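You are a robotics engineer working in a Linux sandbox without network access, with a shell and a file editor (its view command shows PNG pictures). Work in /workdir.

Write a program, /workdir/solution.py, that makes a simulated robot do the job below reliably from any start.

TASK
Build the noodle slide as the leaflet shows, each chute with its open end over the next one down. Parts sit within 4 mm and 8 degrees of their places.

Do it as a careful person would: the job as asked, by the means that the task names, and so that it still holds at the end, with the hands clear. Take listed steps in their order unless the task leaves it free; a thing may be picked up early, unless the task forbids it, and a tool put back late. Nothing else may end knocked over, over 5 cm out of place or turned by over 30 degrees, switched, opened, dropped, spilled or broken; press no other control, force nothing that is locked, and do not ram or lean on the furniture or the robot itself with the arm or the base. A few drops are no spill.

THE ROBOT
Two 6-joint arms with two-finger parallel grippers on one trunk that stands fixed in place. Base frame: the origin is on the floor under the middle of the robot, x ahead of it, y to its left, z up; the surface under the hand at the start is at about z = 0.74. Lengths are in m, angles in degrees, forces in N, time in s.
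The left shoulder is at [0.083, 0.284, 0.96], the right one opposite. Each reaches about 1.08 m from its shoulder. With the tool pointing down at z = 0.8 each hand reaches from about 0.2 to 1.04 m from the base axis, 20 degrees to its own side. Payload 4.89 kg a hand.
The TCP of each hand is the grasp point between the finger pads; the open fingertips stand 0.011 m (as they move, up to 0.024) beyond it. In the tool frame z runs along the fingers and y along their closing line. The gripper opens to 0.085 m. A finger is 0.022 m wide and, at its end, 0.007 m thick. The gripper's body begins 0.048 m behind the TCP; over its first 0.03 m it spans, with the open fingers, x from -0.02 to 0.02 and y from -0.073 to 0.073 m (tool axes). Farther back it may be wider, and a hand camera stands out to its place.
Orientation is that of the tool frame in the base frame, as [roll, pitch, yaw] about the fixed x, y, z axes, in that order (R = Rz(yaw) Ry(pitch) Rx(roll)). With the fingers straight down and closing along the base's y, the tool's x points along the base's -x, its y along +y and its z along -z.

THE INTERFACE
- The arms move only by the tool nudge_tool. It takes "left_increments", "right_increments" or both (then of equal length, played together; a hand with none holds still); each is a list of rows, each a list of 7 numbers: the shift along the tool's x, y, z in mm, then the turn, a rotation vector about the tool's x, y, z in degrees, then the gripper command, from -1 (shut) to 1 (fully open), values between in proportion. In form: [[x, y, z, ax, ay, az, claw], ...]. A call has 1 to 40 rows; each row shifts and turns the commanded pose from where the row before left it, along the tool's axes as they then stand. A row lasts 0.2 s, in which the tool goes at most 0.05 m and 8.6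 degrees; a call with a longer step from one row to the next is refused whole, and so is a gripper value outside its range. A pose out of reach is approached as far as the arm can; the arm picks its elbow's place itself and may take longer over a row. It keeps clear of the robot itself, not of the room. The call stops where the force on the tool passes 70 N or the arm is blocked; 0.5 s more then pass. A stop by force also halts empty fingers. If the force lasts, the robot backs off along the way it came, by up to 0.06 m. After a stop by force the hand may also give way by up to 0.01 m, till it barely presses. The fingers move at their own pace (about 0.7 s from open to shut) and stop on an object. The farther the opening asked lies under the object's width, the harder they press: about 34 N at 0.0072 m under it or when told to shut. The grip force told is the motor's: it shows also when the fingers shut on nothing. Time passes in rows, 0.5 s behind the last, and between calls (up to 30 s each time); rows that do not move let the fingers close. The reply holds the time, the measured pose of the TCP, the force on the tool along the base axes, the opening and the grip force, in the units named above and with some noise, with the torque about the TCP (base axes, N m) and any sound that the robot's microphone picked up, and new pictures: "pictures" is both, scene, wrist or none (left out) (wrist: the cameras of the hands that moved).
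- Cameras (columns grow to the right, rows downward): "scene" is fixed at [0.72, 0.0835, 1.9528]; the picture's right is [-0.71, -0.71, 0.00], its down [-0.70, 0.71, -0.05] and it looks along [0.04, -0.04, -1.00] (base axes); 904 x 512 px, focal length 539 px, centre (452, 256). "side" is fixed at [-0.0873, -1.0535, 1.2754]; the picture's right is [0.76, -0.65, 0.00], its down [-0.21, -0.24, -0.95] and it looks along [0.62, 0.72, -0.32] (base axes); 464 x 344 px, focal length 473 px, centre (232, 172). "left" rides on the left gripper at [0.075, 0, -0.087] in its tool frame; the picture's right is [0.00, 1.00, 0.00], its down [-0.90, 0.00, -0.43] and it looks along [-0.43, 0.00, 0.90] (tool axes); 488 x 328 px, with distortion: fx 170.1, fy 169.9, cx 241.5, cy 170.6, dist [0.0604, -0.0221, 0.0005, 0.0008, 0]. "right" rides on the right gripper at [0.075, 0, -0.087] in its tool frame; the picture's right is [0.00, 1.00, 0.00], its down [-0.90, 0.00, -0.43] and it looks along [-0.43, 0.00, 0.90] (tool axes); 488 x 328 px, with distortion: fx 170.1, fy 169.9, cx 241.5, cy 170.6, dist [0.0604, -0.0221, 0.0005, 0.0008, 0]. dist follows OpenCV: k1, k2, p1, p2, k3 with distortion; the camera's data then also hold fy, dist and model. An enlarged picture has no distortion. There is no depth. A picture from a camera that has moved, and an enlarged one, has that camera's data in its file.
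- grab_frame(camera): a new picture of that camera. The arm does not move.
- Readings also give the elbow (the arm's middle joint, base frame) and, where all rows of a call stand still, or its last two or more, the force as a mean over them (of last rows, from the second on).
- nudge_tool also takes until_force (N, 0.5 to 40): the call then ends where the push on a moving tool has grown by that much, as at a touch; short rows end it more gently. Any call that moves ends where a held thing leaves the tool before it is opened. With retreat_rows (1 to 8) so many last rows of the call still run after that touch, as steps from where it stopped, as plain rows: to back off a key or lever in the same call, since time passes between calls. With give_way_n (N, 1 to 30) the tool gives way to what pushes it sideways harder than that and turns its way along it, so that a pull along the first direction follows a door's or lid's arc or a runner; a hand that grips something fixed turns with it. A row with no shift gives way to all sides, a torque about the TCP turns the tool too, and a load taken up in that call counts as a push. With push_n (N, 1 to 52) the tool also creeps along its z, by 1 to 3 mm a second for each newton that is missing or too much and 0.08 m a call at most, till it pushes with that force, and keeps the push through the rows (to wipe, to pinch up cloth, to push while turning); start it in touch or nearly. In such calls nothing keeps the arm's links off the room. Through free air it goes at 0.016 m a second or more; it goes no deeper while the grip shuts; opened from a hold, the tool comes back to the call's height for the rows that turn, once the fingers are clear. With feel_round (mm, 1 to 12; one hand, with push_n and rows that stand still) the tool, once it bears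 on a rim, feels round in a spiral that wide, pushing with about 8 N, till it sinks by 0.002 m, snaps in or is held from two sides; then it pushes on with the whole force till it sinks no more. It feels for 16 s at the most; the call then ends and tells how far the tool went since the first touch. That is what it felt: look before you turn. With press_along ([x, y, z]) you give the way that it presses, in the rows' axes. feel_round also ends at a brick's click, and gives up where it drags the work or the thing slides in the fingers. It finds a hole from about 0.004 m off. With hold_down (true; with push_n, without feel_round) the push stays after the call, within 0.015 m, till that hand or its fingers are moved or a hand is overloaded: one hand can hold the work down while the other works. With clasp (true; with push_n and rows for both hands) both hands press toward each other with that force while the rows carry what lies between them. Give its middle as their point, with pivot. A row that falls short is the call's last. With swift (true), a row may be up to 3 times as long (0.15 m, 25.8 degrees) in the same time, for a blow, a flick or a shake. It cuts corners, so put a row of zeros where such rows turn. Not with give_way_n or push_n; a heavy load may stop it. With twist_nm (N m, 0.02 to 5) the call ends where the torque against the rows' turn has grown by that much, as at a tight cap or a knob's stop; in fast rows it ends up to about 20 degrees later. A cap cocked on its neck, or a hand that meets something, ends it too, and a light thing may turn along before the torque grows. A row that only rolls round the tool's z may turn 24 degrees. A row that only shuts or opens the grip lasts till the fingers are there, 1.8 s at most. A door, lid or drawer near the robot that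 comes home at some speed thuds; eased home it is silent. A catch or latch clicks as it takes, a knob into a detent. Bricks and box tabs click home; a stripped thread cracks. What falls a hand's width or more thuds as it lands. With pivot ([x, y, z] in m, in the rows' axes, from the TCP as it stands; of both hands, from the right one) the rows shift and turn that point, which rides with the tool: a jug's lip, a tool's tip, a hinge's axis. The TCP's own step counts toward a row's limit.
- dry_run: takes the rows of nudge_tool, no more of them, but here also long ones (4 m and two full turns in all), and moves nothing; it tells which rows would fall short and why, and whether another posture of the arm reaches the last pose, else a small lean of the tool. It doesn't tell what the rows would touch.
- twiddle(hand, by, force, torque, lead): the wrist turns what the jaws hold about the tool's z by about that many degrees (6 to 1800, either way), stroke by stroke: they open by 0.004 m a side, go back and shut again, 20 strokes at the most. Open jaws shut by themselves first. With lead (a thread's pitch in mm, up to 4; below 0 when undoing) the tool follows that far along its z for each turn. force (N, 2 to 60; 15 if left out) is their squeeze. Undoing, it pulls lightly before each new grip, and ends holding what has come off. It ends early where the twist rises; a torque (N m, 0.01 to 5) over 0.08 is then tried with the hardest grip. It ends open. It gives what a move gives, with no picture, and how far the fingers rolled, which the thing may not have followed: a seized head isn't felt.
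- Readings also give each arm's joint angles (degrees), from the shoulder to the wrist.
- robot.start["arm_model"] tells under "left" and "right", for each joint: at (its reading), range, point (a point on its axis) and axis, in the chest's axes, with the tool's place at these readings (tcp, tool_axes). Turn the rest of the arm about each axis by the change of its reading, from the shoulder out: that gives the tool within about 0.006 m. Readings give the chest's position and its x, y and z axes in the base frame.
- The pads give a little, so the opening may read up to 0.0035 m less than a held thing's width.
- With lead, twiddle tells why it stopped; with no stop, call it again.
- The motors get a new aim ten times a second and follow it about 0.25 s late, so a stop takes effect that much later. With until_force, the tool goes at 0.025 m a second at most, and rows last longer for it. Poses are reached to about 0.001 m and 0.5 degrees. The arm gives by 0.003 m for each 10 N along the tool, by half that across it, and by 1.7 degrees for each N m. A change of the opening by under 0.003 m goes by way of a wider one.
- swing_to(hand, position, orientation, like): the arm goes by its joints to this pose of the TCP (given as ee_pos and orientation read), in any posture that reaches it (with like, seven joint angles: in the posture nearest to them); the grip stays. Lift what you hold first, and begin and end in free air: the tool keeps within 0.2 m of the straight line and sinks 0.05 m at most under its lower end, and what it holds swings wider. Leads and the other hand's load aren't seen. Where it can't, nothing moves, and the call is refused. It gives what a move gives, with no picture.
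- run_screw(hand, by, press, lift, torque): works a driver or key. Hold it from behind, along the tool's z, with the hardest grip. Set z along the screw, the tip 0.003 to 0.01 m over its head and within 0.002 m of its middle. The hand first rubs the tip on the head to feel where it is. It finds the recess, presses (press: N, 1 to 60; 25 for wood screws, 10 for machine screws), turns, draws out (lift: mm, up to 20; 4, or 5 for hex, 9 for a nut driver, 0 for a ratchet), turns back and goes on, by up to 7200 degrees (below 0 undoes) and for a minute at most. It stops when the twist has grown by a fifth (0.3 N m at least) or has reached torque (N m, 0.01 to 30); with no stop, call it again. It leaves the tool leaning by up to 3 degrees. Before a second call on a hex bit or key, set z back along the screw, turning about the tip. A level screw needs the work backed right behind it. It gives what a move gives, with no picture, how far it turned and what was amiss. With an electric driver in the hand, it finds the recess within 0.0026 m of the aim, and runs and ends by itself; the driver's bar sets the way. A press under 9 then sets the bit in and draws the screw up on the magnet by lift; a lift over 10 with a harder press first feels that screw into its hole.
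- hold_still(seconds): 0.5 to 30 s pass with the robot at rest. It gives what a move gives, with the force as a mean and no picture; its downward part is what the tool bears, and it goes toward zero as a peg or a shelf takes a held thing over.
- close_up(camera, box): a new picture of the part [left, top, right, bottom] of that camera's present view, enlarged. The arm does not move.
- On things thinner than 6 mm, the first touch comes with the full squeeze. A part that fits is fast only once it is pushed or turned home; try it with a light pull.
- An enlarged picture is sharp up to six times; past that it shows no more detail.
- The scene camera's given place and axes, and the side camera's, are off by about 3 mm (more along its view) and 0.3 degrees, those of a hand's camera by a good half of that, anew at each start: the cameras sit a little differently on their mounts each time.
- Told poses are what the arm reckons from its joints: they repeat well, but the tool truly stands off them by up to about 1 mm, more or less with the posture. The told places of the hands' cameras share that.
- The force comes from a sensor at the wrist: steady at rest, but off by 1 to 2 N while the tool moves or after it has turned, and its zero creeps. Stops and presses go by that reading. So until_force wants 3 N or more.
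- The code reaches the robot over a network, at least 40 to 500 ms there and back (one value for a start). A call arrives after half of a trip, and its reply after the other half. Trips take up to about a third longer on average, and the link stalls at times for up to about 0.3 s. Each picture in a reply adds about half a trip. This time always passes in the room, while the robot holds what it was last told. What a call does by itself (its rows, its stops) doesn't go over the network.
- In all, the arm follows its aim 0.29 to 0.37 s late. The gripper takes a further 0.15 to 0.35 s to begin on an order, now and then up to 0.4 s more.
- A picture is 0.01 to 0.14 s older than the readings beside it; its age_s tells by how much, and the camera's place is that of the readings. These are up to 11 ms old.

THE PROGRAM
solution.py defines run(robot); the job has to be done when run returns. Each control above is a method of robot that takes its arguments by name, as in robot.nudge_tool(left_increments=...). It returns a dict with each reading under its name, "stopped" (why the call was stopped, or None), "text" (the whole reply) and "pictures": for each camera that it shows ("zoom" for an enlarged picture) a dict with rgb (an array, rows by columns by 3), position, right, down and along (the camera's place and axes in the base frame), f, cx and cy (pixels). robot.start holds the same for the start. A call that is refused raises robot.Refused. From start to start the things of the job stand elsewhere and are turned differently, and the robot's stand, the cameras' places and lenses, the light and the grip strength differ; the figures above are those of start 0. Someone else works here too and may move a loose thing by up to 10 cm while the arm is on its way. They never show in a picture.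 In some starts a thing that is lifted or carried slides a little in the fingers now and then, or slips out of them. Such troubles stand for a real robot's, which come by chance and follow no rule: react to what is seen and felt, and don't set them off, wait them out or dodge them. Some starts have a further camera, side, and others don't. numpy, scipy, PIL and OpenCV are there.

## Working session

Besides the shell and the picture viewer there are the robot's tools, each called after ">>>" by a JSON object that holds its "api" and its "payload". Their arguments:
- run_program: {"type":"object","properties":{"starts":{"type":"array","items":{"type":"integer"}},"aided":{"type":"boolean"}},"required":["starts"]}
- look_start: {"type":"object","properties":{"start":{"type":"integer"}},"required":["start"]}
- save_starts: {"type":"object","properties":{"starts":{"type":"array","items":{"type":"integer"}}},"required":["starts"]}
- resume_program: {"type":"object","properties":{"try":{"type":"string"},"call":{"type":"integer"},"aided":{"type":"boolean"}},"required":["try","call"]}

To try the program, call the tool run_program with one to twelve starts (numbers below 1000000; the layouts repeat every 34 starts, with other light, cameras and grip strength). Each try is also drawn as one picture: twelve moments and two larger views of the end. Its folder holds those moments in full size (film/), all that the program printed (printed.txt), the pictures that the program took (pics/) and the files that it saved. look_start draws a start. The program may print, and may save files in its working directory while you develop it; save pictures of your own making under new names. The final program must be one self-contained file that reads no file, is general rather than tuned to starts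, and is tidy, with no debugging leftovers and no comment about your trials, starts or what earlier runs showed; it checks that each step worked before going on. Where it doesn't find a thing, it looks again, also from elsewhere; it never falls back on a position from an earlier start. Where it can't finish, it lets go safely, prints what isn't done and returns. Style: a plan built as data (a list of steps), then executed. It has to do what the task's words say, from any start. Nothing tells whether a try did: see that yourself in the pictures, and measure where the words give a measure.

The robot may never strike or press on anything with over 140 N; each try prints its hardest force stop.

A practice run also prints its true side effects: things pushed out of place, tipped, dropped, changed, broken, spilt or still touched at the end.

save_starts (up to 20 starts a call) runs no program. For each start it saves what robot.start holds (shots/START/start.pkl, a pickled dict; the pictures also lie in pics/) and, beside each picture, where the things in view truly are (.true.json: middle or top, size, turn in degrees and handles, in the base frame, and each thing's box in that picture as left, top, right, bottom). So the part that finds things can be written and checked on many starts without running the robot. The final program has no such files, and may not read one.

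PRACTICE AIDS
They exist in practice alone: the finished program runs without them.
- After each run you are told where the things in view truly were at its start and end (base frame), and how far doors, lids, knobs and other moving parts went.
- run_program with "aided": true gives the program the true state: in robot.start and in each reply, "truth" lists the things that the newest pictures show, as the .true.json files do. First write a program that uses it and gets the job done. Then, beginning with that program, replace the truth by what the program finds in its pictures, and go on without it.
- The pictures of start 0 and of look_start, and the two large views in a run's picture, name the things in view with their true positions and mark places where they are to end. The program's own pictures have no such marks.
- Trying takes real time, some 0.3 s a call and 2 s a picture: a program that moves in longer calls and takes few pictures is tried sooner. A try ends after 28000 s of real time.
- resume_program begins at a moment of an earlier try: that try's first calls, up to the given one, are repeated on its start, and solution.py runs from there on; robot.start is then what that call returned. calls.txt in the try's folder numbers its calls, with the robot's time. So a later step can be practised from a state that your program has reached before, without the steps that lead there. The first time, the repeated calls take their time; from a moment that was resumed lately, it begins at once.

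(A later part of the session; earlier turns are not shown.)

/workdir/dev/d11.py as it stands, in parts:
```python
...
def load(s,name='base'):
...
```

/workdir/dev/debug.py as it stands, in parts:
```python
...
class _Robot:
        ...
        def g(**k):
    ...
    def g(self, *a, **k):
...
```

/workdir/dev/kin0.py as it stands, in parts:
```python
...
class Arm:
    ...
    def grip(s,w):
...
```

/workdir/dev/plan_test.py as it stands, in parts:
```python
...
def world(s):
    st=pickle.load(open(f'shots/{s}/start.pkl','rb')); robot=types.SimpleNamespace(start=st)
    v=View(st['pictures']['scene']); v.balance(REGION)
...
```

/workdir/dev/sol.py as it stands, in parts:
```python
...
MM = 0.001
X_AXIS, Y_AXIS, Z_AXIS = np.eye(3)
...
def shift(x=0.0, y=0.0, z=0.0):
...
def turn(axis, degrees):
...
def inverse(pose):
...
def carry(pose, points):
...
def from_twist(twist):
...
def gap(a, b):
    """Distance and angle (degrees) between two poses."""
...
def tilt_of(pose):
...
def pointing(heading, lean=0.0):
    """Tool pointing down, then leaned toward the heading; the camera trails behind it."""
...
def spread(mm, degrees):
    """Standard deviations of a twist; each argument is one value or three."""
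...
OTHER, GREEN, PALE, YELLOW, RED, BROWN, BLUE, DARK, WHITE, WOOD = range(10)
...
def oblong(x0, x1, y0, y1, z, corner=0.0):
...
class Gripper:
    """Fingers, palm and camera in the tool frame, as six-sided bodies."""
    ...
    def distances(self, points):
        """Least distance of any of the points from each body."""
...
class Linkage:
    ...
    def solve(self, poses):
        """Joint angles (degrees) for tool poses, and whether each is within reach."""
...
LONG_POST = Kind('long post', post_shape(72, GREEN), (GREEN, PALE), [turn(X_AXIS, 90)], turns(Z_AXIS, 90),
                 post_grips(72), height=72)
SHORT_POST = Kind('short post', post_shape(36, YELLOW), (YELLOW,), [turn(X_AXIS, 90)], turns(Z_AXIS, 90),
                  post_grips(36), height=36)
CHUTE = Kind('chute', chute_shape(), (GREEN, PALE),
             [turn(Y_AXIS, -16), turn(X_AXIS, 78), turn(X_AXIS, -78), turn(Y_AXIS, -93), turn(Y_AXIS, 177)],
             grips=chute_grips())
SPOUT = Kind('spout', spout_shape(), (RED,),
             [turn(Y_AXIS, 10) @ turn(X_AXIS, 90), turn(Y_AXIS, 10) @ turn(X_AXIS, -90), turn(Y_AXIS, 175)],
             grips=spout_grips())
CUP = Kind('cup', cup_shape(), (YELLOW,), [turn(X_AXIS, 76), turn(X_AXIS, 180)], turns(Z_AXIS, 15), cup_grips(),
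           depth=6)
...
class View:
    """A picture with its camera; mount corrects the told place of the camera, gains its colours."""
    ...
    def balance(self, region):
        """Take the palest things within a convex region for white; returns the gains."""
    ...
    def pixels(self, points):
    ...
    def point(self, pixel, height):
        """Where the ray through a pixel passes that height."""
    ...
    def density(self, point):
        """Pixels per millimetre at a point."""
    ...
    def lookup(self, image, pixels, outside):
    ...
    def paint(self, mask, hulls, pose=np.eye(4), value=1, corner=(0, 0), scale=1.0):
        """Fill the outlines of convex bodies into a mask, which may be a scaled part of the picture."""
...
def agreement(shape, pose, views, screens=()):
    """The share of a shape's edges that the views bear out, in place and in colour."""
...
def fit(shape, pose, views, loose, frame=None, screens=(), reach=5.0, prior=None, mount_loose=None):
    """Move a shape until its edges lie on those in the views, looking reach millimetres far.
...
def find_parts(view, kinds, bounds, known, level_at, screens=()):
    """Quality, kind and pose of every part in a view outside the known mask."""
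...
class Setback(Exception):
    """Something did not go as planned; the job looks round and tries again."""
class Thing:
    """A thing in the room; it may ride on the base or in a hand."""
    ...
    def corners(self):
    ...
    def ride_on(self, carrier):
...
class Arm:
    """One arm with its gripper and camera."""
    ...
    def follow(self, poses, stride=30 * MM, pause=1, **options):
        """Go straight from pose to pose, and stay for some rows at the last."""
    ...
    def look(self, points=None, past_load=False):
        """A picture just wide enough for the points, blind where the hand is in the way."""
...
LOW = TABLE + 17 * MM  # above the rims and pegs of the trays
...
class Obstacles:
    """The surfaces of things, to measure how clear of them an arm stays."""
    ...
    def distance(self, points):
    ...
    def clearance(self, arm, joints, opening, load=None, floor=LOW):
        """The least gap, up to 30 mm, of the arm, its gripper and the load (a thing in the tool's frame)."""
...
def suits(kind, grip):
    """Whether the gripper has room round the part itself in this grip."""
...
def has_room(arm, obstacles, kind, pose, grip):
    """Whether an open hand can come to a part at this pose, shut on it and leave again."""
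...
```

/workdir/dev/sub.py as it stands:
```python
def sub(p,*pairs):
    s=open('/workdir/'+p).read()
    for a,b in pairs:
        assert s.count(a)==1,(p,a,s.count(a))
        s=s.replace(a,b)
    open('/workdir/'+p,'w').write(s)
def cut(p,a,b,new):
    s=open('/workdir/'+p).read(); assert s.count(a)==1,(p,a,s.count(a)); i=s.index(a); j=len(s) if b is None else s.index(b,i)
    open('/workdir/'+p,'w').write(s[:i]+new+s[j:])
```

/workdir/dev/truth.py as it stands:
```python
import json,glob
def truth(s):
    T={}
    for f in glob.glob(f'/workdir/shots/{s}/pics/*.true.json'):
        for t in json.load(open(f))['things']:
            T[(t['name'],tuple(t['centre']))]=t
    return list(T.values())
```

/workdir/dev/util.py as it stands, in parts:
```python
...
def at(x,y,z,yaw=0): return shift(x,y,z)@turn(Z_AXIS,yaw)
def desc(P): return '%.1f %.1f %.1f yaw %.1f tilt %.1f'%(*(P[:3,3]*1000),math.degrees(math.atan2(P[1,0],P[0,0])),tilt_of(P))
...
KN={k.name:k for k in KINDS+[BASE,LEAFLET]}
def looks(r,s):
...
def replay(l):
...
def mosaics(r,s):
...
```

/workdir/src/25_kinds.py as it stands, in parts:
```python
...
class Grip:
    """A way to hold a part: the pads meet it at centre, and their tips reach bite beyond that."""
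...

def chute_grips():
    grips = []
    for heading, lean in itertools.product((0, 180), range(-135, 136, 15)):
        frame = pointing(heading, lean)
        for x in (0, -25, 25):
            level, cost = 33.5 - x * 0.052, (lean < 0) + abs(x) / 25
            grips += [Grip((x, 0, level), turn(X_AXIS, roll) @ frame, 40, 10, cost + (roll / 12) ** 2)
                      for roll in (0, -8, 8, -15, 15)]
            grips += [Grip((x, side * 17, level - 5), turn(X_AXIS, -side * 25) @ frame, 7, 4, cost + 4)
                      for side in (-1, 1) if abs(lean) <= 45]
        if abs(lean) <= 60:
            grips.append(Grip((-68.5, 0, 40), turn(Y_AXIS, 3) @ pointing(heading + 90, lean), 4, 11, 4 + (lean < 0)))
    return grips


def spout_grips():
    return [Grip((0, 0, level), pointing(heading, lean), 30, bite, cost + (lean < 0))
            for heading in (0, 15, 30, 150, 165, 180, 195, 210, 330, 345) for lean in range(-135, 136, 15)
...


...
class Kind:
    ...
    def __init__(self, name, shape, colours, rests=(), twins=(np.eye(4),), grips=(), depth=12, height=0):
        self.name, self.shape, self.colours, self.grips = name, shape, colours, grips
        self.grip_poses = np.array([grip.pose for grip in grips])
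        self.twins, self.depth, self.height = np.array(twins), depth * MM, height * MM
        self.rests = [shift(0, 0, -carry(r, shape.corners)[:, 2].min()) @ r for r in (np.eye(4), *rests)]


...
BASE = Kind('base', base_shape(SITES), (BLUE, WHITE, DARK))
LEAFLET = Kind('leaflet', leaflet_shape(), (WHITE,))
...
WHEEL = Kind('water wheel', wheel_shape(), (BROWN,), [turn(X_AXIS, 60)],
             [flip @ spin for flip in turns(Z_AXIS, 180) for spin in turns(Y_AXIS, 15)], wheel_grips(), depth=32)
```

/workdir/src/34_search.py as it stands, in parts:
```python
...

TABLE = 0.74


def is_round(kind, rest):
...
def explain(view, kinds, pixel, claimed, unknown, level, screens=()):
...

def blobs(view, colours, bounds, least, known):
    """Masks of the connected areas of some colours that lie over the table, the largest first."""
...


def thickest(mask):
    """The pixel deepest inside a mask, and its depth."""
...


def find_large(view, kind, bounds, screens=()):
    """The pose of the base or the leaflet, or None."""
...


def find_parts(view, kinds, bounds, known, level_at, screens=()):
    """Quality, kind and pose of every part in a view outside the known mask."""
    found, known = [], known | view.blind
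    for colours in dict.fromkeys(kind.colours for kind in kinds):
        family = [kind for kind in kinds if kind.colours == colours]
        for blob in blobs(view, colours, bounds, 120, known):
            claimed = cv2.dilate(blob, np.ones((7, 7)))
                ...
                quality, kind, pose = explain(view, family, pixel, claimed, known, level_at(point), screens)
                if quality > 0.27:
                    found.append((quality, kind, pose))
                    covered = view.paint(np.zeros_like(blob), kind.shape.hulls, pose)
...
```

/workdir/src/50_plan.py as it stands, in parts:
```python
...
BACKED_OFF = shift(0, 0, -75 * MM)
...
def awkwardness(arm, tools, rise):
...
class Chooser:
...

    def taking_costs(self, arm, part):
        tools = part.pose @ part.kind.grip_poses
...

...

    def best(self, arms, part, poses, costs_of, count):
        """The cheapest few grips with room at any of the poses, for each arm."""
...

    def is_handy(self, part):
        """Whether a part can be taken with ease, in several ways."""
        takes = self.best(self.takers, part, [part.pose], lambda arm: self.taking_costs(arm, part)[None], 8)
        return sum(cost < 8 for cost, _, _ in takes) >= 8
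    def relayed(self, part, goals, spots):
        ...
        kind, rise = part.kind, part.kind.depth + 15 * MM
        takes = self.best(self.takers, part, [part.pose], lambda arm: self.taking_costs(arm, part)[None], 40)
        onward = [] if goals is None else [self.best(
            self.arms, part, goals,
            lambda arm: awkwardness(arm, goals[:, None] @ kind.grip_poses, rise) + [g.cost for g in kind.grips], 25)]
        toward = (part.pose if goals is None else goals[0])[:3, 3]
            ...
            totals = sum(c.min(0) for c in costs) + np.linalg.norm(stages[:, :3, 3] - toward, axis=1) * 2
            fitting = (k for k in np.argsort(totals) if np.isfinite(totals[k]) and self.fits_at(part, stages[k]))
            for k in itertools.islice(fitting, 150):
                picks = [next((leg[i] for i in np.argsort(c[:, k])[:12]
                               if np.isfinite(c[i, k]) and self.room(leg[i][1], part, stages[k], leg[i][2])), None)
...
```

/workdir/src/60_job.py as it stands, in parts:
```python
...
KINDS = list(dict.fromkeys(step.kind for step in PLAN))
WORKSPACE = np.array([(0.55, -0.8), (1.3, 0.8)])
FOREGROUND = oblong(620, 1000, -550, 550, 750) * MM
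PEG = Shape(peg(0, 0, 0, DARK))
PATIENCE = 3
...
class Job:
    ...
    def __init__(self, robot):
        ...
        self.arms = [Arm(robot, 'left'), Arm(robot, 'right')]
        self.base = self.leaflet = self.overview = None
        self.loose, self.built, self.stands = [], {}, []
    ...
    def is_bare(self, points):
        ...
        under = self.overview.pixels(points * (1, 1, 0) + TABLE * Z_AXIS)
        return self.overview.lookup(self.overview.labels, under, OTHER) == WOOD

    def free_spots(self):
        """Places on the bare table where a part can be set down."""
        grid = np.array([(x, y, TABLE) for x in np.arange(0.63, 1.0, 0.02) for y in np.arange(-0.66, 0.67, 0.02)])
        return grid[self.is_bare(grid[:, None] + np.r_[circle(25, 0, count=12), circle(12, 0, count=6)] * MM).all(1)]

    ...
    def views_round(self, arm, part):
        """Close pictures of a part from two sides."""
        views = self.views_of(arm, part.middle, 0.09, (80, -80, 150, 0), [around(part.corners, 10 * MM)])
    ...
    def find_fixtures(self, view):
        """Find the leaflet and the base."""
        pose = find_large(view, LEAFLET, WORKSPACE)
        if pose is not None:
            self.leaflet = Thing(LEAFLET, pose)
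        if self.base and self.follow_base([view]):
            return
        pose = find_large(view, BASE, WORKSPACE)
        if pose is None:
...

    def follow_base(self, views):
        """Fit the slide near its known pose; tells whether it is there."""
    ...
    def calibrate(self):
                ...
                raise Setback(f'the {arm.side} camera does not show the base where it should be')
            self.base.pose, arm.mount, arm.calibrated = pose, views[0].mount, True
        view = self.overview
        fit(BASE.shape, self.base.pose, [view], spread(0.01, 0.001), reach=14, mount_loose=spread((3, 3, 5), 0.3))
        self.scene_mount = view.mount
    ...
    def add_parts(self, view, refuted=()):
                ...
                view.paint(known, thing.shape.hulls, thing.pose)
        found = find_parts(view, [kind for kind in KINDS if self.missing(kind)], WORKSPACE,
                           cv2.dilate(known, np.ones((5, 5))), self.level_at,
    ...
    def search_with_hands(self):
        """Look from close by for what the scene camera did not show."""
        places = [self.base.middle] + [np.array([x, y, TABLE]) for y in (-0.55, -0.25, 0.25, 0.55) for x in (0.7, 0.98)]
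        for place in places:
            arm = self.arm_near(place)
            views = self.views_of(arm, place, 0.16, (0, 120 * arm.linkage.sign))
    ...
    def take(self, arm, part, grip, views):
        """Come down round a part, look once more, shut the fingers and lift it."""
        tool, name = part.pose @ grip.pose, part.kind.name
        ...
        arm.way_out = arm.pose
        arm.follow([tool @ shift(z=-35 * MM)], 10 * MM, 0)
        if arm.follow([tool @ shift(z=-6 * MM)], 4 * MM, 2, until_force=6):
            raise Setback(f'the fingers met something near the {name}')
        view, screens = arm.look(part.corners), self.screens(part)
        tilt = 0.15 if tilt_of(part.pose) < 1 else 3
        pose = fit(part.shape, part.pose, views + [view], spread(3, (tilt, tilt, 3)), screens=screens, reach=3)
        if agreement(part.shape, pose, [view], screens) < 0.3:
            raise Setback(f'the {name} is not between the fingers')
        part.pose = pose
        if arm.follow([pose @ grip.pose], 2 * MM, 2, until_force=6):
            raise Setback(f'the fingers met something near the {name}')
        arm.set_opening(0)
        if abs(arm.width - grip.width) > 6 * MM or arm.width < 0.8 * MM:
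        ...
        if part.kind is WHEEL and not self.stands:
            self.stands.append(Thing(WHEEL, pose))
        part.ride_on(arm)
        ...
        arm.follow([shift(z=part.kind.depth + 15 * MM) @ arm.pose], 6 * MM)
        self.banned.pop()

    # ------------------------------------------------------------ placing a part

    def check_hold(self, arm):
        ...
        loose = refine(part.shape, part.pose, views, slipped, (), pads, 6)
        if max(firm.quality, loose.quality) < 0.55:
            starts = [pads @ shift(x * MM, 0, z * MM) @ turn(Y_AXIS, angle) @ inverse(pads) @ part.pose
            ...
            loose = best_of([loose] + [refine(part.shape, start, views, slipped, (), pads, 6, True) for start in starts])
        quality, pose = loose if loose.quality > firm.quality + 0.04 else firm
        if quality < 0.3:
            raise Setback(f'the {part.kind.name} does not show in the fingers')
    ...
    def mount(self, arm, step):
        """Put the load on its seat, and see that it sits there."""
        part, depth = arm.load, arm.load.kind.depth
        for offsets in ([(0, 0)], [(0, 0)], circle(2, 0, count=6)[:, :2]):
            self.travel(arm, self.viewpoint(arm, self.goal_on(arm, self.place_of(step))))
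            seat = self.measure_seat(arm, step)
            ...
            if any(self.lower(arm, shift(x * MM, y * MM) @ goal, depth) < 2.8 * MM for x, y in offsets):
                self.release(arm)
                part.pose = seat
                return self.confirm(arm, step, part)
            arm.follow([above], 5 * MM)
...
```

View /workdir/dev/o.png

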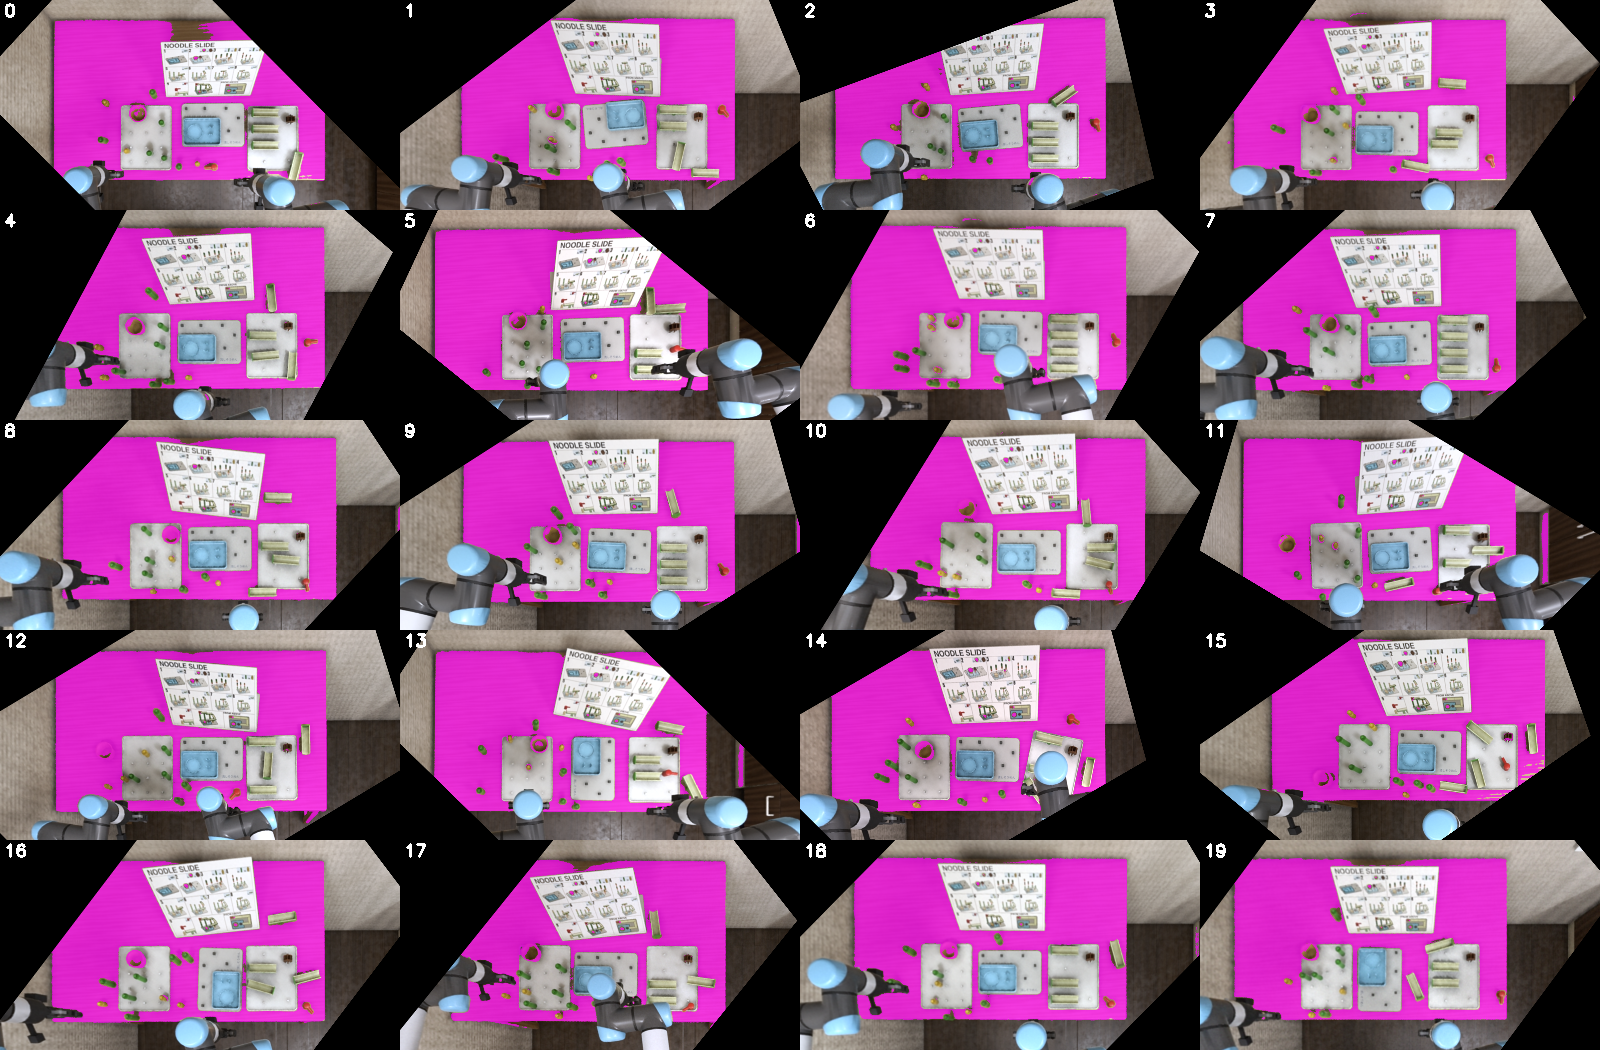

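```bash
cd /workdir && cat > dev/e.py <<'E'
from sub import *
sub('src/34_search.py',
('TABLE = 0.74\n','TABLE = 0.74\nFOREGROUND = oblong(620, 1000, -550, 550, 750) * MM\n'))
cut('src/34_search.py','def blobs(view','def thickest','''def find_table(view):
    """The near right and the far left corner of the table's top, from the spread of its colour."""
    hsv = cv2.cvtColor(cv2.blur(view.image, (5, 5)), cv2.COLOR_RGB2HSV)
    sample = (view.paint(np.zeros_like(view.blind), [FOREGROUND]) > 0) & (view.labels == WOOD)
    hue, saturation, value = np.median(hsv[sample], axis=0).tolist()
    alike = cv2.inRange(hsv, (hue - 8, saturation * 0.65, value * 0.6), (hue + 8, saturation * 1.5, value * 1.6))
    grid = np.stack(np.broadcast_arrays(*np.ogrid[0.45:1.5:0.005, -1:1:0.005], TABLE), -1)
    top = np.uint8(view.lookup(alike, view.pixels(grid), 0))
    top = cv2.morphologyEx(cv2.morphologyEx(top, cv2.MORPH_CLOSE, np.ones((3, 3))), cv2.MORPH_OPEN, np.ones((13, 13)))
    if not top.any():
        raise Setback('the table is not to be seen')
    return np.array([grid[top > 0].min(0), grid[top > 0].max(0)])[:, :2]


def outside(view, bounds, height):
    """A mask of what lies beyond the room over a part of the table."""
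    room = np.array(list(itertools.product(*bounds.T, (TABLE, TABLE + height))))
    return view.paint(np.ones_like(view.blind), [room], value=0) | view.blind


def blobs(view, colours, least, known):
    """Masks of the connected areas of some colours outside the known mask, the largest first."""
    mask = np.uint8(np.isin(view.labels, colours) & (known == 0))
    mask = cv2.morphologyEx(cv2.morphologyEx(mask, cv2.MORPH_OPEN, np.ones((3, 3))), cv2.MORPH_CLOSE, np.ones((5, 5)))
    _, numbers, stats, centres = cv2.connectedComponentsWithStats(mask)
    for k in np.argsort(-stats[1:, cv2.CC_STAT_AREA])[:60] + 1:
        if stats[k, cv2.CC_STAT_AREA] > least * view.density(view.point(centres[k], TABLE + 0.02)) ** 2:
            yield np.uint8(numbers == k)


''')
cut('src/34_search.py','def find_large(','def find_parts','''def find_large(view, kind, bounds):
    """The pose of the base or the leaflet on a part of the table, or None."""
    found, unknown = [], outside(view, bounds, 0.02)
    for blob in itertools.islice(blobs(view, kind.colours[:1], 3000 if kind is BASE else 15000, unknown), 4):
        rows, columns = np.nonzero(blob[::4, ::4])
        claimed = np.ones_like(blob) if kind is BASE else blob
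        found.append(explain(view, [kind], (4 * columns.mean(), 4 * rows.mean()), claimed, unknown, TABLE))
    quality, _, pose = max(found, key=lambda entry: entry[0], default=(0, None, None))
    return pose if quality > 0.25 else None


''')
sub('src/34_search.py',
("    found, known = [], known | view.blind\n","    found, known = [], known | outside(view, bounds + [[-0.04], [0.04]], 0.09)\n"),
("blobs(view, colours, bounds, 120, known)","blobs(view, colours, 120, known)"),
("                if quality > 0.27:\n","                if quality > 0.27 and (np.diff([bounds[0] - 0.01, pose[:2, 3], bounds[1] + 0.01], axis=0) > 0).all():\n"))
cut('src/25_kinds.py','def chute_grips','def spout_grips','''def chute_grips():
    """Across the trough, on one of its walls, or on the plate at its closed end."""
    grips = []
    for heading, lean in itertools.product((0, 180), range(-135, 136, 15)):
        frame = pointing(heading, lean)
        for x in (0, -25, 25):
            level, cost = 33.5 - x * 0.052, (lean < 0) + abs(x) / 25
            grips += [Grip((x, 0, level), turn(X_AXIS, roll) @ frame, 40, 10 + abs(roll) / 12, cost + (roll / 13) ** 2)
                      for roll in (0, -8, 8, -15, 15, -22, 22, -29, 29)]
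            grips += [Grip((x, side * 18.6, level - 1), turn(X_AXIS, -side * 8) @ frame, 4, 6, cost + 5)
                      for side in (-1, 1) if abs(lean) <= 45]
        if abs(lean) <= 60:
            grips.append(Grip((-68.5, 0, 40), turn(Y_AXIS, 3) @ pointing(heading + 90, lean), 4, 11, 4 + (lean < 0)))
    return grips


''')
cut('src/50_plan.py','    def taking_costs(','    def best(','''    def costs(self, arm, kind, poses):
        """The cost of each grip at each pose; dearer near tool poses at which something went wrong."""
        tools = poses[:, None] @ kind.grip_poses
        costs = awkwardness(arm, tools, kind.depth + 15 * MM) + kind.grip_costs / 2
        for pose in self.banned:
            costs += 4 * ((np.abs(tools - pose)[..., :3, :] * (1, 1, 1, 12)).max((-1, -2)) < 0.3)
        return costs

    def taking_costs(self, arm, part):
        joints = arm.linkage.solve(part.pose @ part.kind.grip_poses @ BACKED_OFF)[0]
        return self.costs(arm, part.kind, part.pose[None]) + np.abs(joints - arm.linkage.solve(arm.pose)[0]).max(1) / 250

    def direct(self, parts, goals, limit=16):
        """A carry that takes one of the parts to a goal in one go, or None."""
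        rows, pairs = [], list(itertools.product(self.takers, parts))
        for k, (arm, part) in enumerate(pairs):
            costs = self.taking_costs(arm, part) + self.costs(arm, part.kind, goals)
            rows += [(costs[goal, index], k, goal, index) for goal, index in np.argwhere(costs < limit)]
        for cost, k, goal, index in sorted(rows):
            arm, part = pairs[k]
            if self.room(arm, part, part.pose, index) and self.room(arm, part, goals[goal], index):
                return Carry(arm, part, part.kind.grips[index], None)
        return None

''')
sub('src/50_plan.py',
("[part.pose], lambda arm: self.taking_costs(arm, part)[None], 8)","[part.pose], lambda arm: self.taking_costs(arm, part), 8)"),
("[part.pose], lambda arm: self.taking_costs(arm, part)[None], 40)","[part.pose], lambda arm: self.taking_costs(arm, part), 40)"),
("""[self.best(
            self.arms, part, goals,
            lambda arm: awkwardness(arm, goals[:, None] @ kind.grip_poses, rise) + [g.cost for g in kind.grips], 25)]""",
"[self.best(self.arms, part, goals, lambda arm: self.costs(arm, kind, goals), 25)]"))
sub('src/25_kinds.py',
("        self.grip_poses = np.array([grip.pose for grip in grips])\n","        self.grip_poses, self.grip_costs = np.array([g.pose for g in grips]), np.array([g.cost for g in grips])\n"))
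sub('src/60_job.py',
("WORKSPACE = np.array([(0.55, -0.8), (1.3, 0.8)])\nFOREGROUND = oblong(620, 1000, -550, 550, 750) * MM\n",""),
("self.base = self.leaflet = self.overview = None","self.table = self.base = self.leaflet = self.overview = None"),
("""        return self.overview.lookup(self.overview.labels, under, OTHER) == WOOD
""","""        inside = ((points[..., :2] > self.table[0] + 0.015) & (points[..., :2] < self.table[1] - 0.015)).all(-1)
        return inside & (self.overview.lookup(self.overview.labels, under, OTHER) == WOOD)
"""),
("""        grid = np.array([(x, y, TABLE) for x in np.arange(0.63, 1.0, 0.02) for y in np.arange(-0.66, 0.67, 0.02)])
""","""        (near, right), (_, left) = self.table
        grid = np.array(list(itertools.product(np.arange(near, 1.02, 0.02), np.arange(right, left, 0.02), [TABLE])))
"""),
("""        \"\"\"Find the leaflet and the base.\"\"\"
        pose = find_large(view, LEAFLET, WORKSPACE)
        if pose is not None:
            self.leaflet = Thing(LEAFLET, pose)
        if self.base""","""        \"\"\"Find the table, the leaflet and the base.\"\"\"
        self.table = find_table(view)
        self.find_leaflet([view])
        if self.base"""),
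("find_large(view, BASE, WORKSPACE)","find_large(view, BASE, self.table)"),
("    def follow_base(","""    def find_leaflet(self, views):
        \"\"\"Search the whole table for the leaflet, then its far half alone.\"\"\"
        for view, nearest in itertools.product(views, (self.table[0, 0], self.table[:, 0].mean())):
            pose = find_large(view, LEAFLET, np.array([(nearest, self.table[0, 1]), self.table[1]]))
            if pose is not None:
                self.leaflet = Thing(LEAFLET, pose)
                return

    def follow_base("""),
("views[0].mount, True\n","views[0].mount, True\n            self.find_leaflet([] if self.leaflet else wide)\n"),
("if self.missing(kind)], WORKSPACE,","if self.missing(kind)], self.table,"),
("""        places = [self.base.middle] + [np.array([x, y, TABLE]) for y in (-0.55, -0.25, 0.25, 0.55) for x in (0.7, 0.98)]
        for place in places:
""","""        (near, right), (_, left) = self.table
        places = itertools.product((near + 0.1, near + 0.38), np.linspace(right + 0.13, left - 0.13, 5), [TABLE])
        for place in [self.base.middle, *map(np.array, places)]:
"""),
("""        arm.follow([tool @ shift(z=-35 * MM)], 10 * MM, 0)
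        if arm.follow([tool @ shift(z=-6 * MM)], 4 * MM, 2, until_force=6):
            raise Setback(f'the fingers met something near the {name}')
        view, screens = arm.look(part.corners), self.screens(part)
        tilt = 0.15 if tilt_of(part.pose) < 1 else 3
        pose = fit(part.shape, part.pose, views + [view], spread(3, (tilt, tilt, 3)), screens=screens, reach=3)
        if agreement(part.shape, pose, [view], screens) < 0.3:
            raise Setback(f'the {name} is not between the fingers')
        part.pose = pose
        if arm.follow([pose @ grip.pose], 2 * MM, 2, until_force=6):
            raise Setback(f'the fingers met something near the {name}')
""","""        screens, tilt = self.screens(part), 0.15 if tilt_of(part.pose) < 1 else 3
        for back, stride in ((40, 8), (6, 4), (0, 2)):
            if arm.follow([part.pose @ grip.pose @ shift(z=-back * MM)], stride * MM, 2, until_force=6):
                raise Setback(f'the fingers met something near the {name}')
            if back:
                views = views + [arm.look(part.corners)]
                pose = fit(part.shape, part.pose, views, spread(3, (tilt, tilt, 3)), screens=screens, reach=3)
                if agreement(part.shape, pose, views[-1:], screens) < 0.3:
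                    raise Setback(f'the {name} is not between the fingers')
                part.pose = pose
"""),
("Come down round a part, look once more, shut","Come down round a part, looking on the way, shut"),
("Thing(WHEEL, pose))","Thing(WHEEL, part.pose))"),
("""        quality, pose = loose if loose.quality > firm.quality + 0.04 else firm
""","""        for _ in range(2 * (gap(loose.pose, firm.pose)[1] > 3)):
            loose = best_of([loose, refine(part.shape, loose.pose, views, slipped, (), pads, 6)])
        quality, pose = loose if loose.quality > firm.quality + 0.04 else firm
"""),
("""        part, depth = arm.load, arm.load.kind.depth
        for offsets""","""        part, depth = arm.load, arm.load.kind.depth
        self.banned.append(self.goal_on(arm, self.place_of(step)) @ inverse(part.local))
        for offsets"""),
("""                self.release(arm)
                part.pose = seat
""","""                self.banned.pop()
                self.release(arm)
                part.pose = seat
"""),
)
E
cd dev && python3 e.py && cd .. && grep -n "def choose" -A8 src/60_job.py && cat > dev/t.py <<'E'
from util import *
import time
for s in range(20):
    st=pickle.load(open(f'shots/{s}/start.pkl','rb'))
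    v=View(st['pictures']['scene']); v.balance(FOREGROUND); T=find_table(v); t=time.time()
    print(s,(T*1000).round().ravel(),[ (P is not None and desc(P)) for P in (find_large(v,LEAFLET,T),find_large(v,LEAFLET,np.array([(T[:,0].mean(),T[0,1]),T[1]])))],find_large(v,BASE,T) is not None,round(time.time()-t))
for s in (15,0,16):
    v=next(mosaics(13,s)); T=find_table(v); print(T.ravel(),desc(find_large(v,LEAFLET,T)))
L=looks(13,0)
for n in (390,418,446,474):
    l=L[n]; v,T=replay(l); p=[t for t in T if t.role=='held'][0]; pads=l['pose']@shift(z=.012); P=p.pose; out=[]
    for i in range(4):
        q,P=refine(p.shape,P,[v],spread((5,1,5),(4,8,6)),(),pads,6); out.append('%.2f t%.1f'%(q,tilt_of(P)))
    print(n,out)
E
python3 dev/t.py
```

```text
347:    def choose(self, parts, goals, arms, spots):
348-        """The next carry for one of the parts: to a goal if one can be made, else to one of the spots."""
349-        chooser = Chooser(arms, self.arms, lambda part: Obstacles(self.things(part)), self.is_bare, self.banned)
350-        direct = None if goals is None else chooser.direct(parts, goals)
351-        return direct or next(filter(None, (chooser.relayed(part, goals, spots) for part in parts)), None)
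352-
353-    def fetch(self, plan, goals, spots):
354-        """Go to the part of a planned carry and take it up; the carry as it then stands, or None."""
355-        arm, part = plan.arm, plan.part
0 [ 605. -620. 1400.  730.] ['1018.8 -38.2 743.0 yaw 1.1 tilt 1.0', '1018.8 -38.2 743.0 yaw 1.1 tilt 1.0'] True 0
1 [ 605. -670. 1405.  695.] ['1020.2 -89.7 748.4 yaw -2.1 tilt 1.1', '1020.2 -89.7 748.4 yaw -2.1 tilt 1.1'] True 1
2 [ 610. -525. 1410.  825.] ['1035.6 39.1 742.6 yaw 3.7 tilt 0.8', '1035.6 39.1 742.6 yaw 3.7 tilt 0.8'] True 1
3 [ 600. -525. 1400.  830.] ['1038.8 57.5 745.9 yaw 3.7 tilt 1.3', '1038.8 57.5 745.9 yaw 3.7 tilt 1.3'] True 1
4 [ 610. -620. 1415.  685.] ['1036.5 -59.9 747.1 yaw 3.1 tilt 1.0', '1036.5 -59.9 747.1 yaw 3.1 tilt 1.0'] True 0
5 [ 600. -535. 1405.  825.] ['1003.5 39.8 749.3 yaw 1.8 tilt 1.4', '1003.5 39.8 749.3 yaw 1.8 tilt 1.4'] True 0
6 [ 605. -630. 1420.  745.] ['1049.3 -11.1 751.3 yaw -0.4 tilt 1.7', '1049.3 -11.1 751.3 yaw -0.4 tilt 1.7'] True 0
7 [ 600. -575. 1405.  785.] ['1010.6 6.0 749.8 yaw 1.3 tilt 1.4', '1010.6 6.0 749.8 yaw 1.3 tilt 1.4'] True 0
8 [ 605. -680. 1415.  685.] ['1019.2 -67.5 749.5 yaw -6.3 tilt 1.3', '1019.2 -67.5 749.5 yaw -6.3 tilt 1.3'] True 0
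9 [ 595. -670. 1390.  685.] ['1029.3 -75.8 744.2 yaw 0.8 tilt 1.3', '1029.3 -75.8 744.2 yaw 0.8 tilt 1.3'] True 1
10 [ 600. -725. 1415.  645.] ['1030.5 -174.9 752.4 yaw 2.7 tilt 1.4', '1030.5 -174.9 752.4 yaw 2.7 tilt 1.4'] True 0
11 [ 600. -575. 1405.  785.] ['1038.8 8.4 748.2 yaw 4.1 tilt 1.5', '1038.8 8.4 748.2 yaw 4.1 tilt 1.5'] True 1
12 [ 595. -630. 1395.  725.] ['1005.9 -72.1 743.2 yaw -5.3 tilt 1.0', '1005.9 -72.1 743.2 yaw -5.3 tilt 1.0'] True 1
13 [ 600. -530. 1395.  825.] ['1035.2 32.6 746.1 yaw -11.8 tilt 1.4', '1035.2 32.6 746.1 yaw -11.8 tilt 1.4'] True 1
14 [ 595. -525. 1405.  840.] ['1032.2 25.1 752.2 yaw 2.1 tilt 1.6', '1032.2 25.1 752.2 yaw 2.1 tilt 1.6'] True 1
15 [ 650. -720. 1455.  640.] ['1073.6 -145.9 750.0 yaw 2.5 tilt 1.4', '1073.6 -145.9 750.0 yaw 2.5 tilt 1.4'] True 0
16 [ 590. -620. 1395.  740.] ['1030.0 -88.7 747.4 yaw 6.2 tilt 1.3', '1030.0 -88.7 747.4 yaw 6.2 tilt 1.3'] True 0
17 [ 585. -625. 1400.  660.] ['1012.1 -24.2 748.6 yaw 5.7 tilt 1.5', '1012.1 -24.2 748.6 yaw 5.7 tilt 1.5'] True 1
18 [ 605. -630. 1410.  730.] ['1045.0 -10.8 747.4 yaw -0.4 tilt 1.2', '1045.0 -10.8 747.4 yaw -0.4 tilt 1.2'] True 0
19 [ 605. -530. 1410.  830.] ['1031.1 46.6 747.6 yaw 0.0 tilt 1.1', '1031.1 46.6 747.6 yaw 0.0 tilt 1.1'] True 0
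[ 0.645 -0.72   1.455  0.64 ] 1074.0 -145.8 749.3 yaw 2.5 tilt 1.4
[ 0.605 -0.62   1.395  0.73 ] 1019.4 -38.5 741.7 yaw 1.1 tilt 1.0
[ 0.595 -0.62   1.39   0.74 ] 1030.7 -88.3 745.9 yaw 6.2 tilt 1.4
390 ['0.69 t9.7', '0.72 t13.1', '0.73 t14.2', '0.73 t14.4']
418 ['0.68 t11.9', '0.71 t15.5', '0.71 t17.4', '0.71 t18.2']
446 ['0.66 t9.6', '0.70 t7.3', '0.69 t6.9', '0.67 t6.7']
474 ['0.69 t8.3', '0.70 t7.7', '0.72 t7.6', '0.71 t7.6']
```

```bash
cd /workdir && cat > dev/e.py <<'E'
from sub import *
cut('src/60_job.py',"        if max(firm.quality, loose.quality) < 0.55:","        quality, pose = loose if loose.quality > firm.quality + 0.04",
"""        if max(firm.quality, loose.quality) < 0.55 or gap(loose.pose, firm.pose)[1] > 3:
            slips = [shift(x * MM, 0, z * MM) @ turn(Y_AXIS, angle)
                     for x, z, angle in itertools.product((-8, 0, 8), (0, 10), (-25, 0, 25))]
            starts = [pads @ slip @ inverse(pads) @ part.pose for slip in slips + [turn(X_AXIS, a) for a in (-12, 12)]]
            loose = best_of([loose] + [refine(part.shape, start, views, slipped, (), pads, 6, True) for start in starts])
            loose = best_of([loose, refine(part.shape, loose.pose, views, slipped, (), pads, 6)])
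""")
E
cd dev && python3 e.py && cd .. && cat > dev/plan_test.py <<'E'
from util import *
import time,types
TN={'long post':LONG_POST,'short post':SHORT_POST,'chute':CHUTE,'spout':SPOUT,'water wheel':WHEEL,'noodle slide base':BASE}
def world(s):
    f=f'/workdir/dev/w{s}.pkl'
    st=pickle.load(open(f'/workdir/shots/{s}/start.pkl','rb')); v=View(st['pictures']['scene']); v.balance(FOREGROUND)
    if not os.path.exists(f):
        T=find_table(v); out=[]
        for t in truth(s):
            k=TN[t['name']]; out.append((k.name,at(*t['centre'],t['yaw'])@turn(Y_AXIS,-t['tilt'] if k is CHUTE else 0)@shift(*-k.shape.middle)))
        l=find_large(v,LEAFLET,T); out.append(('leaflet',l))
        F=find_parts(v,[CUP],T,v.paint(np.zeros_like(v.blind),LEAFLET.shape.hulls,l),lambda p:TABLE+.002)
        out.append(('cup',max(F,key=lambda f:f[0])[2])); pickle.dump((T,out),open(f,'wb'))
    T,out=pickle.load(open(f,'rb'))
    return st,v,T,[Thing(KN[n],P) for n,P in out]
def why(job,part,goals):
    k=part.kind; O=Obstacles(job.things(part)); print('  ',k.name,desc(part.pose),'->',desc(goals[0]))
    for label,poses in (('take',[part.pose]),('give',goals[:4])):
      for arm in job.arms:
        R=collections.Counter()
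        for P in poses:
            c=awkwardness(arm,P@k.grip_poses,k.depth+.015)
            for i in np.nonzero(np.isfinite(c))[0]:
                g=k.grips[i]; T=P@g.pose
                if not suits(k,g): R['self']+=1; continue
                if has_room(arm,O,k,P,g): R['OK']+=1; R['min']=min(R.get('min',99),round(c[i]+g.cost,1)); continue
                q=arm.linkage.solve(T)[0]; G=Gripper.at(g.opening); d=G.distances(carry(inverse(T),O.points))
                if d.min()<.003: R['body%d'%(d.argmin()//2)]+=1
                elif carry(T,G.corners)[:,2].min()<LOW+.001: R['floor']+=1
                elif O.clearance(arm,q,g.opening,floor=TABLE)<.003: R['link']+=1
                else: R['back']+=1
        print('     ',label,arm.side,dict(R))
class Sim(Job):
    def inspect(s,arm,part): return [0]
    def take(s,arm,part,grip,views):
        tool=part.pose@grip.pose; arm.opening=grip.opening; s.travel(arm,tool@BACKED_OFF); arm.follow([tool]); arm.opening=0; arm.width=grip.width
        if part.kind is WHEEL and not s.stands: s.stands.append(Thing(WHEEL,part.pose))
        part.ride_on(arm); arm.load,arm.grip=part,grip; arm.follow([shift(z=part.kind.depth+.015)@arm.pose])
        s.out.append('%s:%s%d%s'%(part.kind.name[:2],arm.side[0],180-tilt_of(tool),'/w%d/c%.0f'%(grip.width*1000,grip.cost) if grip.cost>1.5 else ''))
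    def check_hold(s,arm): pass
    def measure_seat(s,arm,step): return s.place_of(step)
    def confirm(s,arm,step,part): s.loose.remove(part); s.record(step,part)
    def set_down(s,arm,stage): s.out[-1]+='>(%d,%d)'%tuple(stage[:2,3]*1000); Job.set_down(s,arm,stage)
    def is_bare(s,points):
        p=points.reshape(-1,3); ok=((p[:,:2]>s.table[0]+.015)&(p[:,:2]<s.table[1]-.015)).all(1)
        b=carry(inverse(s.base.pose),p); ok&=(abs(b[:,0])>.156)|(abs(b[:,1])>.108); ok&=p[:,0]<1.01
        for x,y in s.trays: ok&=(abs(p[:,0]-x)>.163)|(abs(p[:,1]-y)>.128)
        ok&=cKDTree(s.first).query(p[:,:2])[0]>.004
        return ok.reshape(points.shape[:-1])
def send(arm,twists,**k):
    for t in twists:
        arm.pose=arm.pose@from_twist(t)
        if not arm.linkage.solve(arm.pose)[1]:
            q=arm.linkage.solve(arm.pose)[0]
            if q[2]<3 or abs(q[5])>175: arm.bad=q.round()
    if arm.opening: arm.width=arm.opening
    return False
Arm.send=send
def make(s,seed=0):
    st,v,T,things=world(s); job=Sim(types.SimpleNamespace(start=st)); job.table=T; job.out=[]
    job.base=[t for t in things if t.kind is BASE][0]; job.base.pose=levelled(job.base.pose,TABLE); job.leaflet=[t for t in things if t.kind is LEAFLET][0]
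    job.loose=[t for t in things if t.kind.grips]; w=[t for t in things if t.kind is WHEEL][0].pose
    job.trays=[(T[0,0]+.21,T[0,1]+.26),(T[0,0]+.21,T[0,1]+.96)]
    R=np.random.default_rng(seed*100+s)
    def clear(t):
        P=carry(t.pose,t.shape.cloud); O=Obstacles([u for u in job.things(t)]); b=carry(inverse(job.base.pose),P)
        return O.distance(P)>.012 and (t is job.base or not ((abs(b[:,0])<.16)&(abs(b[:,1])<.112)).any()) and P[:,0].min()>T[0,0]
    def rand(t):
        while 1:
            t.pose=at(R.uniform(T[0,0]+.03,T[0,0]+.5),R.uniform(T[0,1]+.05,T[0,1]+.6) if t.kind in(CHUTE,SPOUT) else R.uniform(T[0,1]+.55,T[0,1]+1.2),TABLE,R.uniform(0,360))
            if clear(t) and min(np.linalg.norm(t.pose[:2,3]-(.083,y)) for y in(.284,-.284))<1.0: break
    if seed:
        yaw=R.choice([-90,90,0,180],p=[.4,.2,.2,.2])+R.uniform(-6,6); flat=abs(math.sin(math.radians(yaw)))>.5
        job.base.pose=at(T[0,0]+(R.uniform(.22,.285) if flat else R.uniform(.19,.23)),T[0,1]+.585+R.uniform(-.03,.03)*(1 if flat else 2.5),TABLE,yaw)
        job.leaflet.pose=shift(max(0,job.base.corners[:,0].max()+.012-job.leaflet.pose[0,3]))@job.leaflet.pose
    for k in KINDS:
        while job.missing(k): job.loose.append(Thing(k,np.eye(4))); rand(job.loose[-1])
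    for t in job.loose:
        if seed and t.kind is not WHEEL and (not clear(t) or R.random()<.3): rand(t)
    job.first=np.concatenate([carry(t.pose,t.shape.cloud)[:,:2] for t in job.loose])
    for a in job.arms: a.pose=a.rest
    return job
def play(job,tag):
    t0=time.time(); step=None
    try:
        job.clear_round_slide(); job.out.append('|')
        for step in job.to_do(): job.do(step)
    except Setback as e:
        print(tag,'FAIL',e,step and step.site,'base',desc(job.base.pose),' '.join(job.out[-3:]))
        if os.environ.get('WHY') and step:
            for p in [p for p in job.loose if p.kind is step.kind][:2]: why(job,p,job.place_of(step)@step.kind.twins)
        return
    odd=[o for o in job.out if '/' in o or '>' in o or o=='|' or int(o[4:])>45]
    print(tag,'ok %.0fs'%(time.time()-t0),' '.join(odd),*[a.bad for a in job.arms if hasattr(a,'bad')],flush=True)
if __name__=='__main__':
    for a in sys.argv[1:]:
        s,seed=map(int,(a+'.0').split('.')[:2]); play(make(s,seed),a)
E
export OMP_NUM_THREADS=1 OPENBLAS_NUM_THREADS=1; (WHY=1 python3 dev/plan_test.py 0 1 2 3 4 5 6 7 8 9 > /tmp/a 2>&1 &) ; WHY=1 python3 dev/plan_test.py 10 11 12 13 14 15 16 17 18 19; sleep 15; cat /tmp/a
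```

```text
10 ok 9s |
11 ok 9s | ch:r30/w4/c6
12 ok 8s | ch:r21/w40/c2
13 FAIL no grip is free on a cup ring base 817.0 45.0 740.0 yaw 180.0 tilt 0.0 lo:l0>(760,270) sh:l0>(840,270) sh:l0>(680,270)
   cup 931.9 306.0 782.9 yaw 13.9 tilt 177.5 -> 906.9 79.8 755.7 yaw 180.0 tilt 0.0
      take left {}
      take right {}
      give left {'self': 328, 'body1': 112, 'OK': 300, 'min': np.float64(0.1), 'body0': 8, 'body3': 8}
      give right {'body1': 56, 'self': 248, 'OK': 148, 'min': np.float64(0.2), 'body0': 8, 'body3': 8}
14 ok 10s | ch:r45/w4/c6 sp:r30>(786,266)
15 FAIL no grip is free on a short post third peg base 886.0 -151.0 740.0 yaw -91.0 tilt 0.0 lo:l30 lo:r45 sh:l30
   short post 1069.0 227.0 740.0 yaw 65.0 tilt 0.0 -> 965.3 -217.3 826.0 yaw -91.0 tilt 0.0
      take left {'floor': 56, 'OK': 16, 'min': np.float64(2.1)}
      take right {}
      give left {}
      give right {'OK': 816, 'min': np.float64(0.2), 'body4': 24, 'body3': 72}
16 FAIL no grip is free on a chute second peg base 808.0 -106.0 740.0 yaw -2.0 tilt 0.0 ch:r0 ch:r16 ch:r15
   chute 1100.5 -406.7 740.7 yaw 97.0 tilt 0.0 -> 770.7 -24.2 898.0 yaw -2.0 tilt 0.0
      take left {}
      take right {'self': 4}
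      give left {'self': 130, 'OK': 170, 'min': np.float64(0.1)}
      give right {'OK': 185, 'min': np.float64(0.0), 'body0': 1, 'self': 133}
17 ok 11s ch:r30>(967,-521) | ch:r8>(685,-89)
18 ok 9s lo:l30>(865,490) |
19 ok 9s |
0 FAIL no grip is free on a cup ring base 879.0 -62.0 740.0 yaw -89.0 tilt 0.0 | wa:r0 lo:l30>(905,500)
   cup 938.4 315.4 783.0 yaw -4.6 tilt 176.9 -> 842.6 27.3 755.7 yaw -89.0 tilt 0.0
      take left {}
      take right {}
      give left {'self': 352, 'body1': 52, 'OK': 420, 'min': np.float64(0.1), 'body0': 24}
      give right {'self': 328, 'body1': 68, 'OK': 344, 'min': np.float64(0.1), 'body0': 32}
1 ok 9s |
2 ok 12s | ch:r16>(754,235) sp:r0>(685,179)
3 FAIL no grip is free on a chute second peg base 836.0 68.0 740.0 yaw -91.0 tilt 0.0 ch:l16 ch:r8/w4/c5 ch:l21
   chute 1072.8 -258.3 740.7 yaw -93.0 tilt 0.0 -> 917.1 106.7 898.0 yaw -91.0 tilt 0.0
      take left {}
      take right {'floor': 14, 'self': 4}
      give left {'OK': 110, 'min': np.float64(0.7), 'self': 84, 'body0': 2}
      give right {'self': 56, 'OK': 28, 'min': np.float64(4.0), 'body0': 2}
4 ok 9s |
5 ok 10s | ch:r29/w4/c5 sp:r0>(704,160)
6 ok 10s | ch:r33/w40/c2 sp:r0>(750,121)
7 ok 12s lo:l15>(920,545) | sp:r0>(708,173)
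8 FAIL no grip is free on a chute second peg base 850.0 -97.0 740.0 yaw -89.0 tilt 0.0 ch:r0 ch:r0 ch:r16
   chute 1092.0 -385.3 740.7 yaw -90.0 tilt 0.0 -> 929.7 -55.5 898.0 yaw -89.0 tilt 0.0
      take left {}
      take right {'floor': 2, 'self': 2}
      give left {'OK': 34, 'min': np.float64(3.1), 'self': 72}
      give right {'self': 70, 'OK': 92, 'min': np.float64(1.4), 'body0': 2}
9 ok 11s | ch:r30>(778,127)
```

```bash
cd /workdir && cat > dev/e.py <<'E'
from sub import *
sub('src/25_kinds.py',
("""            grips += [Grip((x, side * 18.6, level - 1), turn(X_AXIS, -side * 8) @ frame, 4, 6, cost + 5)
                      for side in (-1, 1) if abs(lean) <= 45]
""","""            for side, roll in itertools.product((-1, 1), (8, 18, 27, 36) if abs(lean) <= 45 else ()):
                rolled, half = turn(X_AXIS, -side * roll), math.radians(roll + 7.3)
                inner = 17 * math.cos(half)  # the inner pad spans a chord from the rim to its tip
                centre = carry(rolled, side * (inner + 20.4) / 2 * Y_AXIS) + (x, 0, level + 0.8)
                grips.append(Grip(centre, rolled @ frame, 20.4 - inner, 17 * math.sin(half), cost + 5 + roll / 12))
"""))
sub('src/50_plan.py',
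("""            fitting = (k for k in np.argsort(totals) if np.isfinite(totals[k]) and self.fits_at(part, stages[k]))
            for k in itertools.islice(fitting, 150):
""","""            totals += 0.7 * totals.reshape(len(spots), -1).argsort().argsort().ravel()  # try many spots, not many spins
            fitting = (k for k in np.argsort(totals) if np.isfinite(totals[k]) and self.fits_at(part, stages[k]))
            for k in itertools.islice(fitting, 300):
"""))
sub('dev/plan_test.py',("    R=np.random","    for t in job.loose:\n        if t.kind is CUP: t.pose=at(*t.pose[:2,3],.742)\n    R=np.random"))
E
cd dev && python3 e.py && cd .. && export OMP_NUM_THREADS=1 OPENBLAS_NUM_THREADS=1; (WHY=1 python3 dev/plan_test.py 0 3 8 > /tmp/a 2>&1 &) ; WHY=1 python3 dev/plan_test.py 13 15 16 ; sleep 5; cat /tmp/a
```

```text
13 ok 9s |
15 FAIL no grip is free on a short post third peg base 886.0 -151.0 740.0 yaw -91.0 tilt 0.0 lo:l30 lo:r45 sh:l30
   short post 1069.0 227.0 740.0 yaw 65.0 tilt 0.0 -> 965.3 -217.3 826.0 yaw -91.0 tilt 0.0
      take left {'floor': 56, 'OK': 16, 'min': np.float64(2.1)}
      take right {}
      give left {}
      give right {'OK': 816, 'min': np.float64(0.2), 'body4': 24, 'body3': 72}
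16 ok 9s ch:r27/w6/c7>(953,-536) |
0 ok 11s | ch:r33/w40/c2 sp:l0>(889,135)
3 ok 12s lo:l15>(980,595) ch:r27/w6/c7>(915,-464) | ch:r16/w4/c6 ch:l30/w40/c2 sp:r0>(695,179)
8 ok 9s ch:r27/w6/c7>(940,-579) |
```

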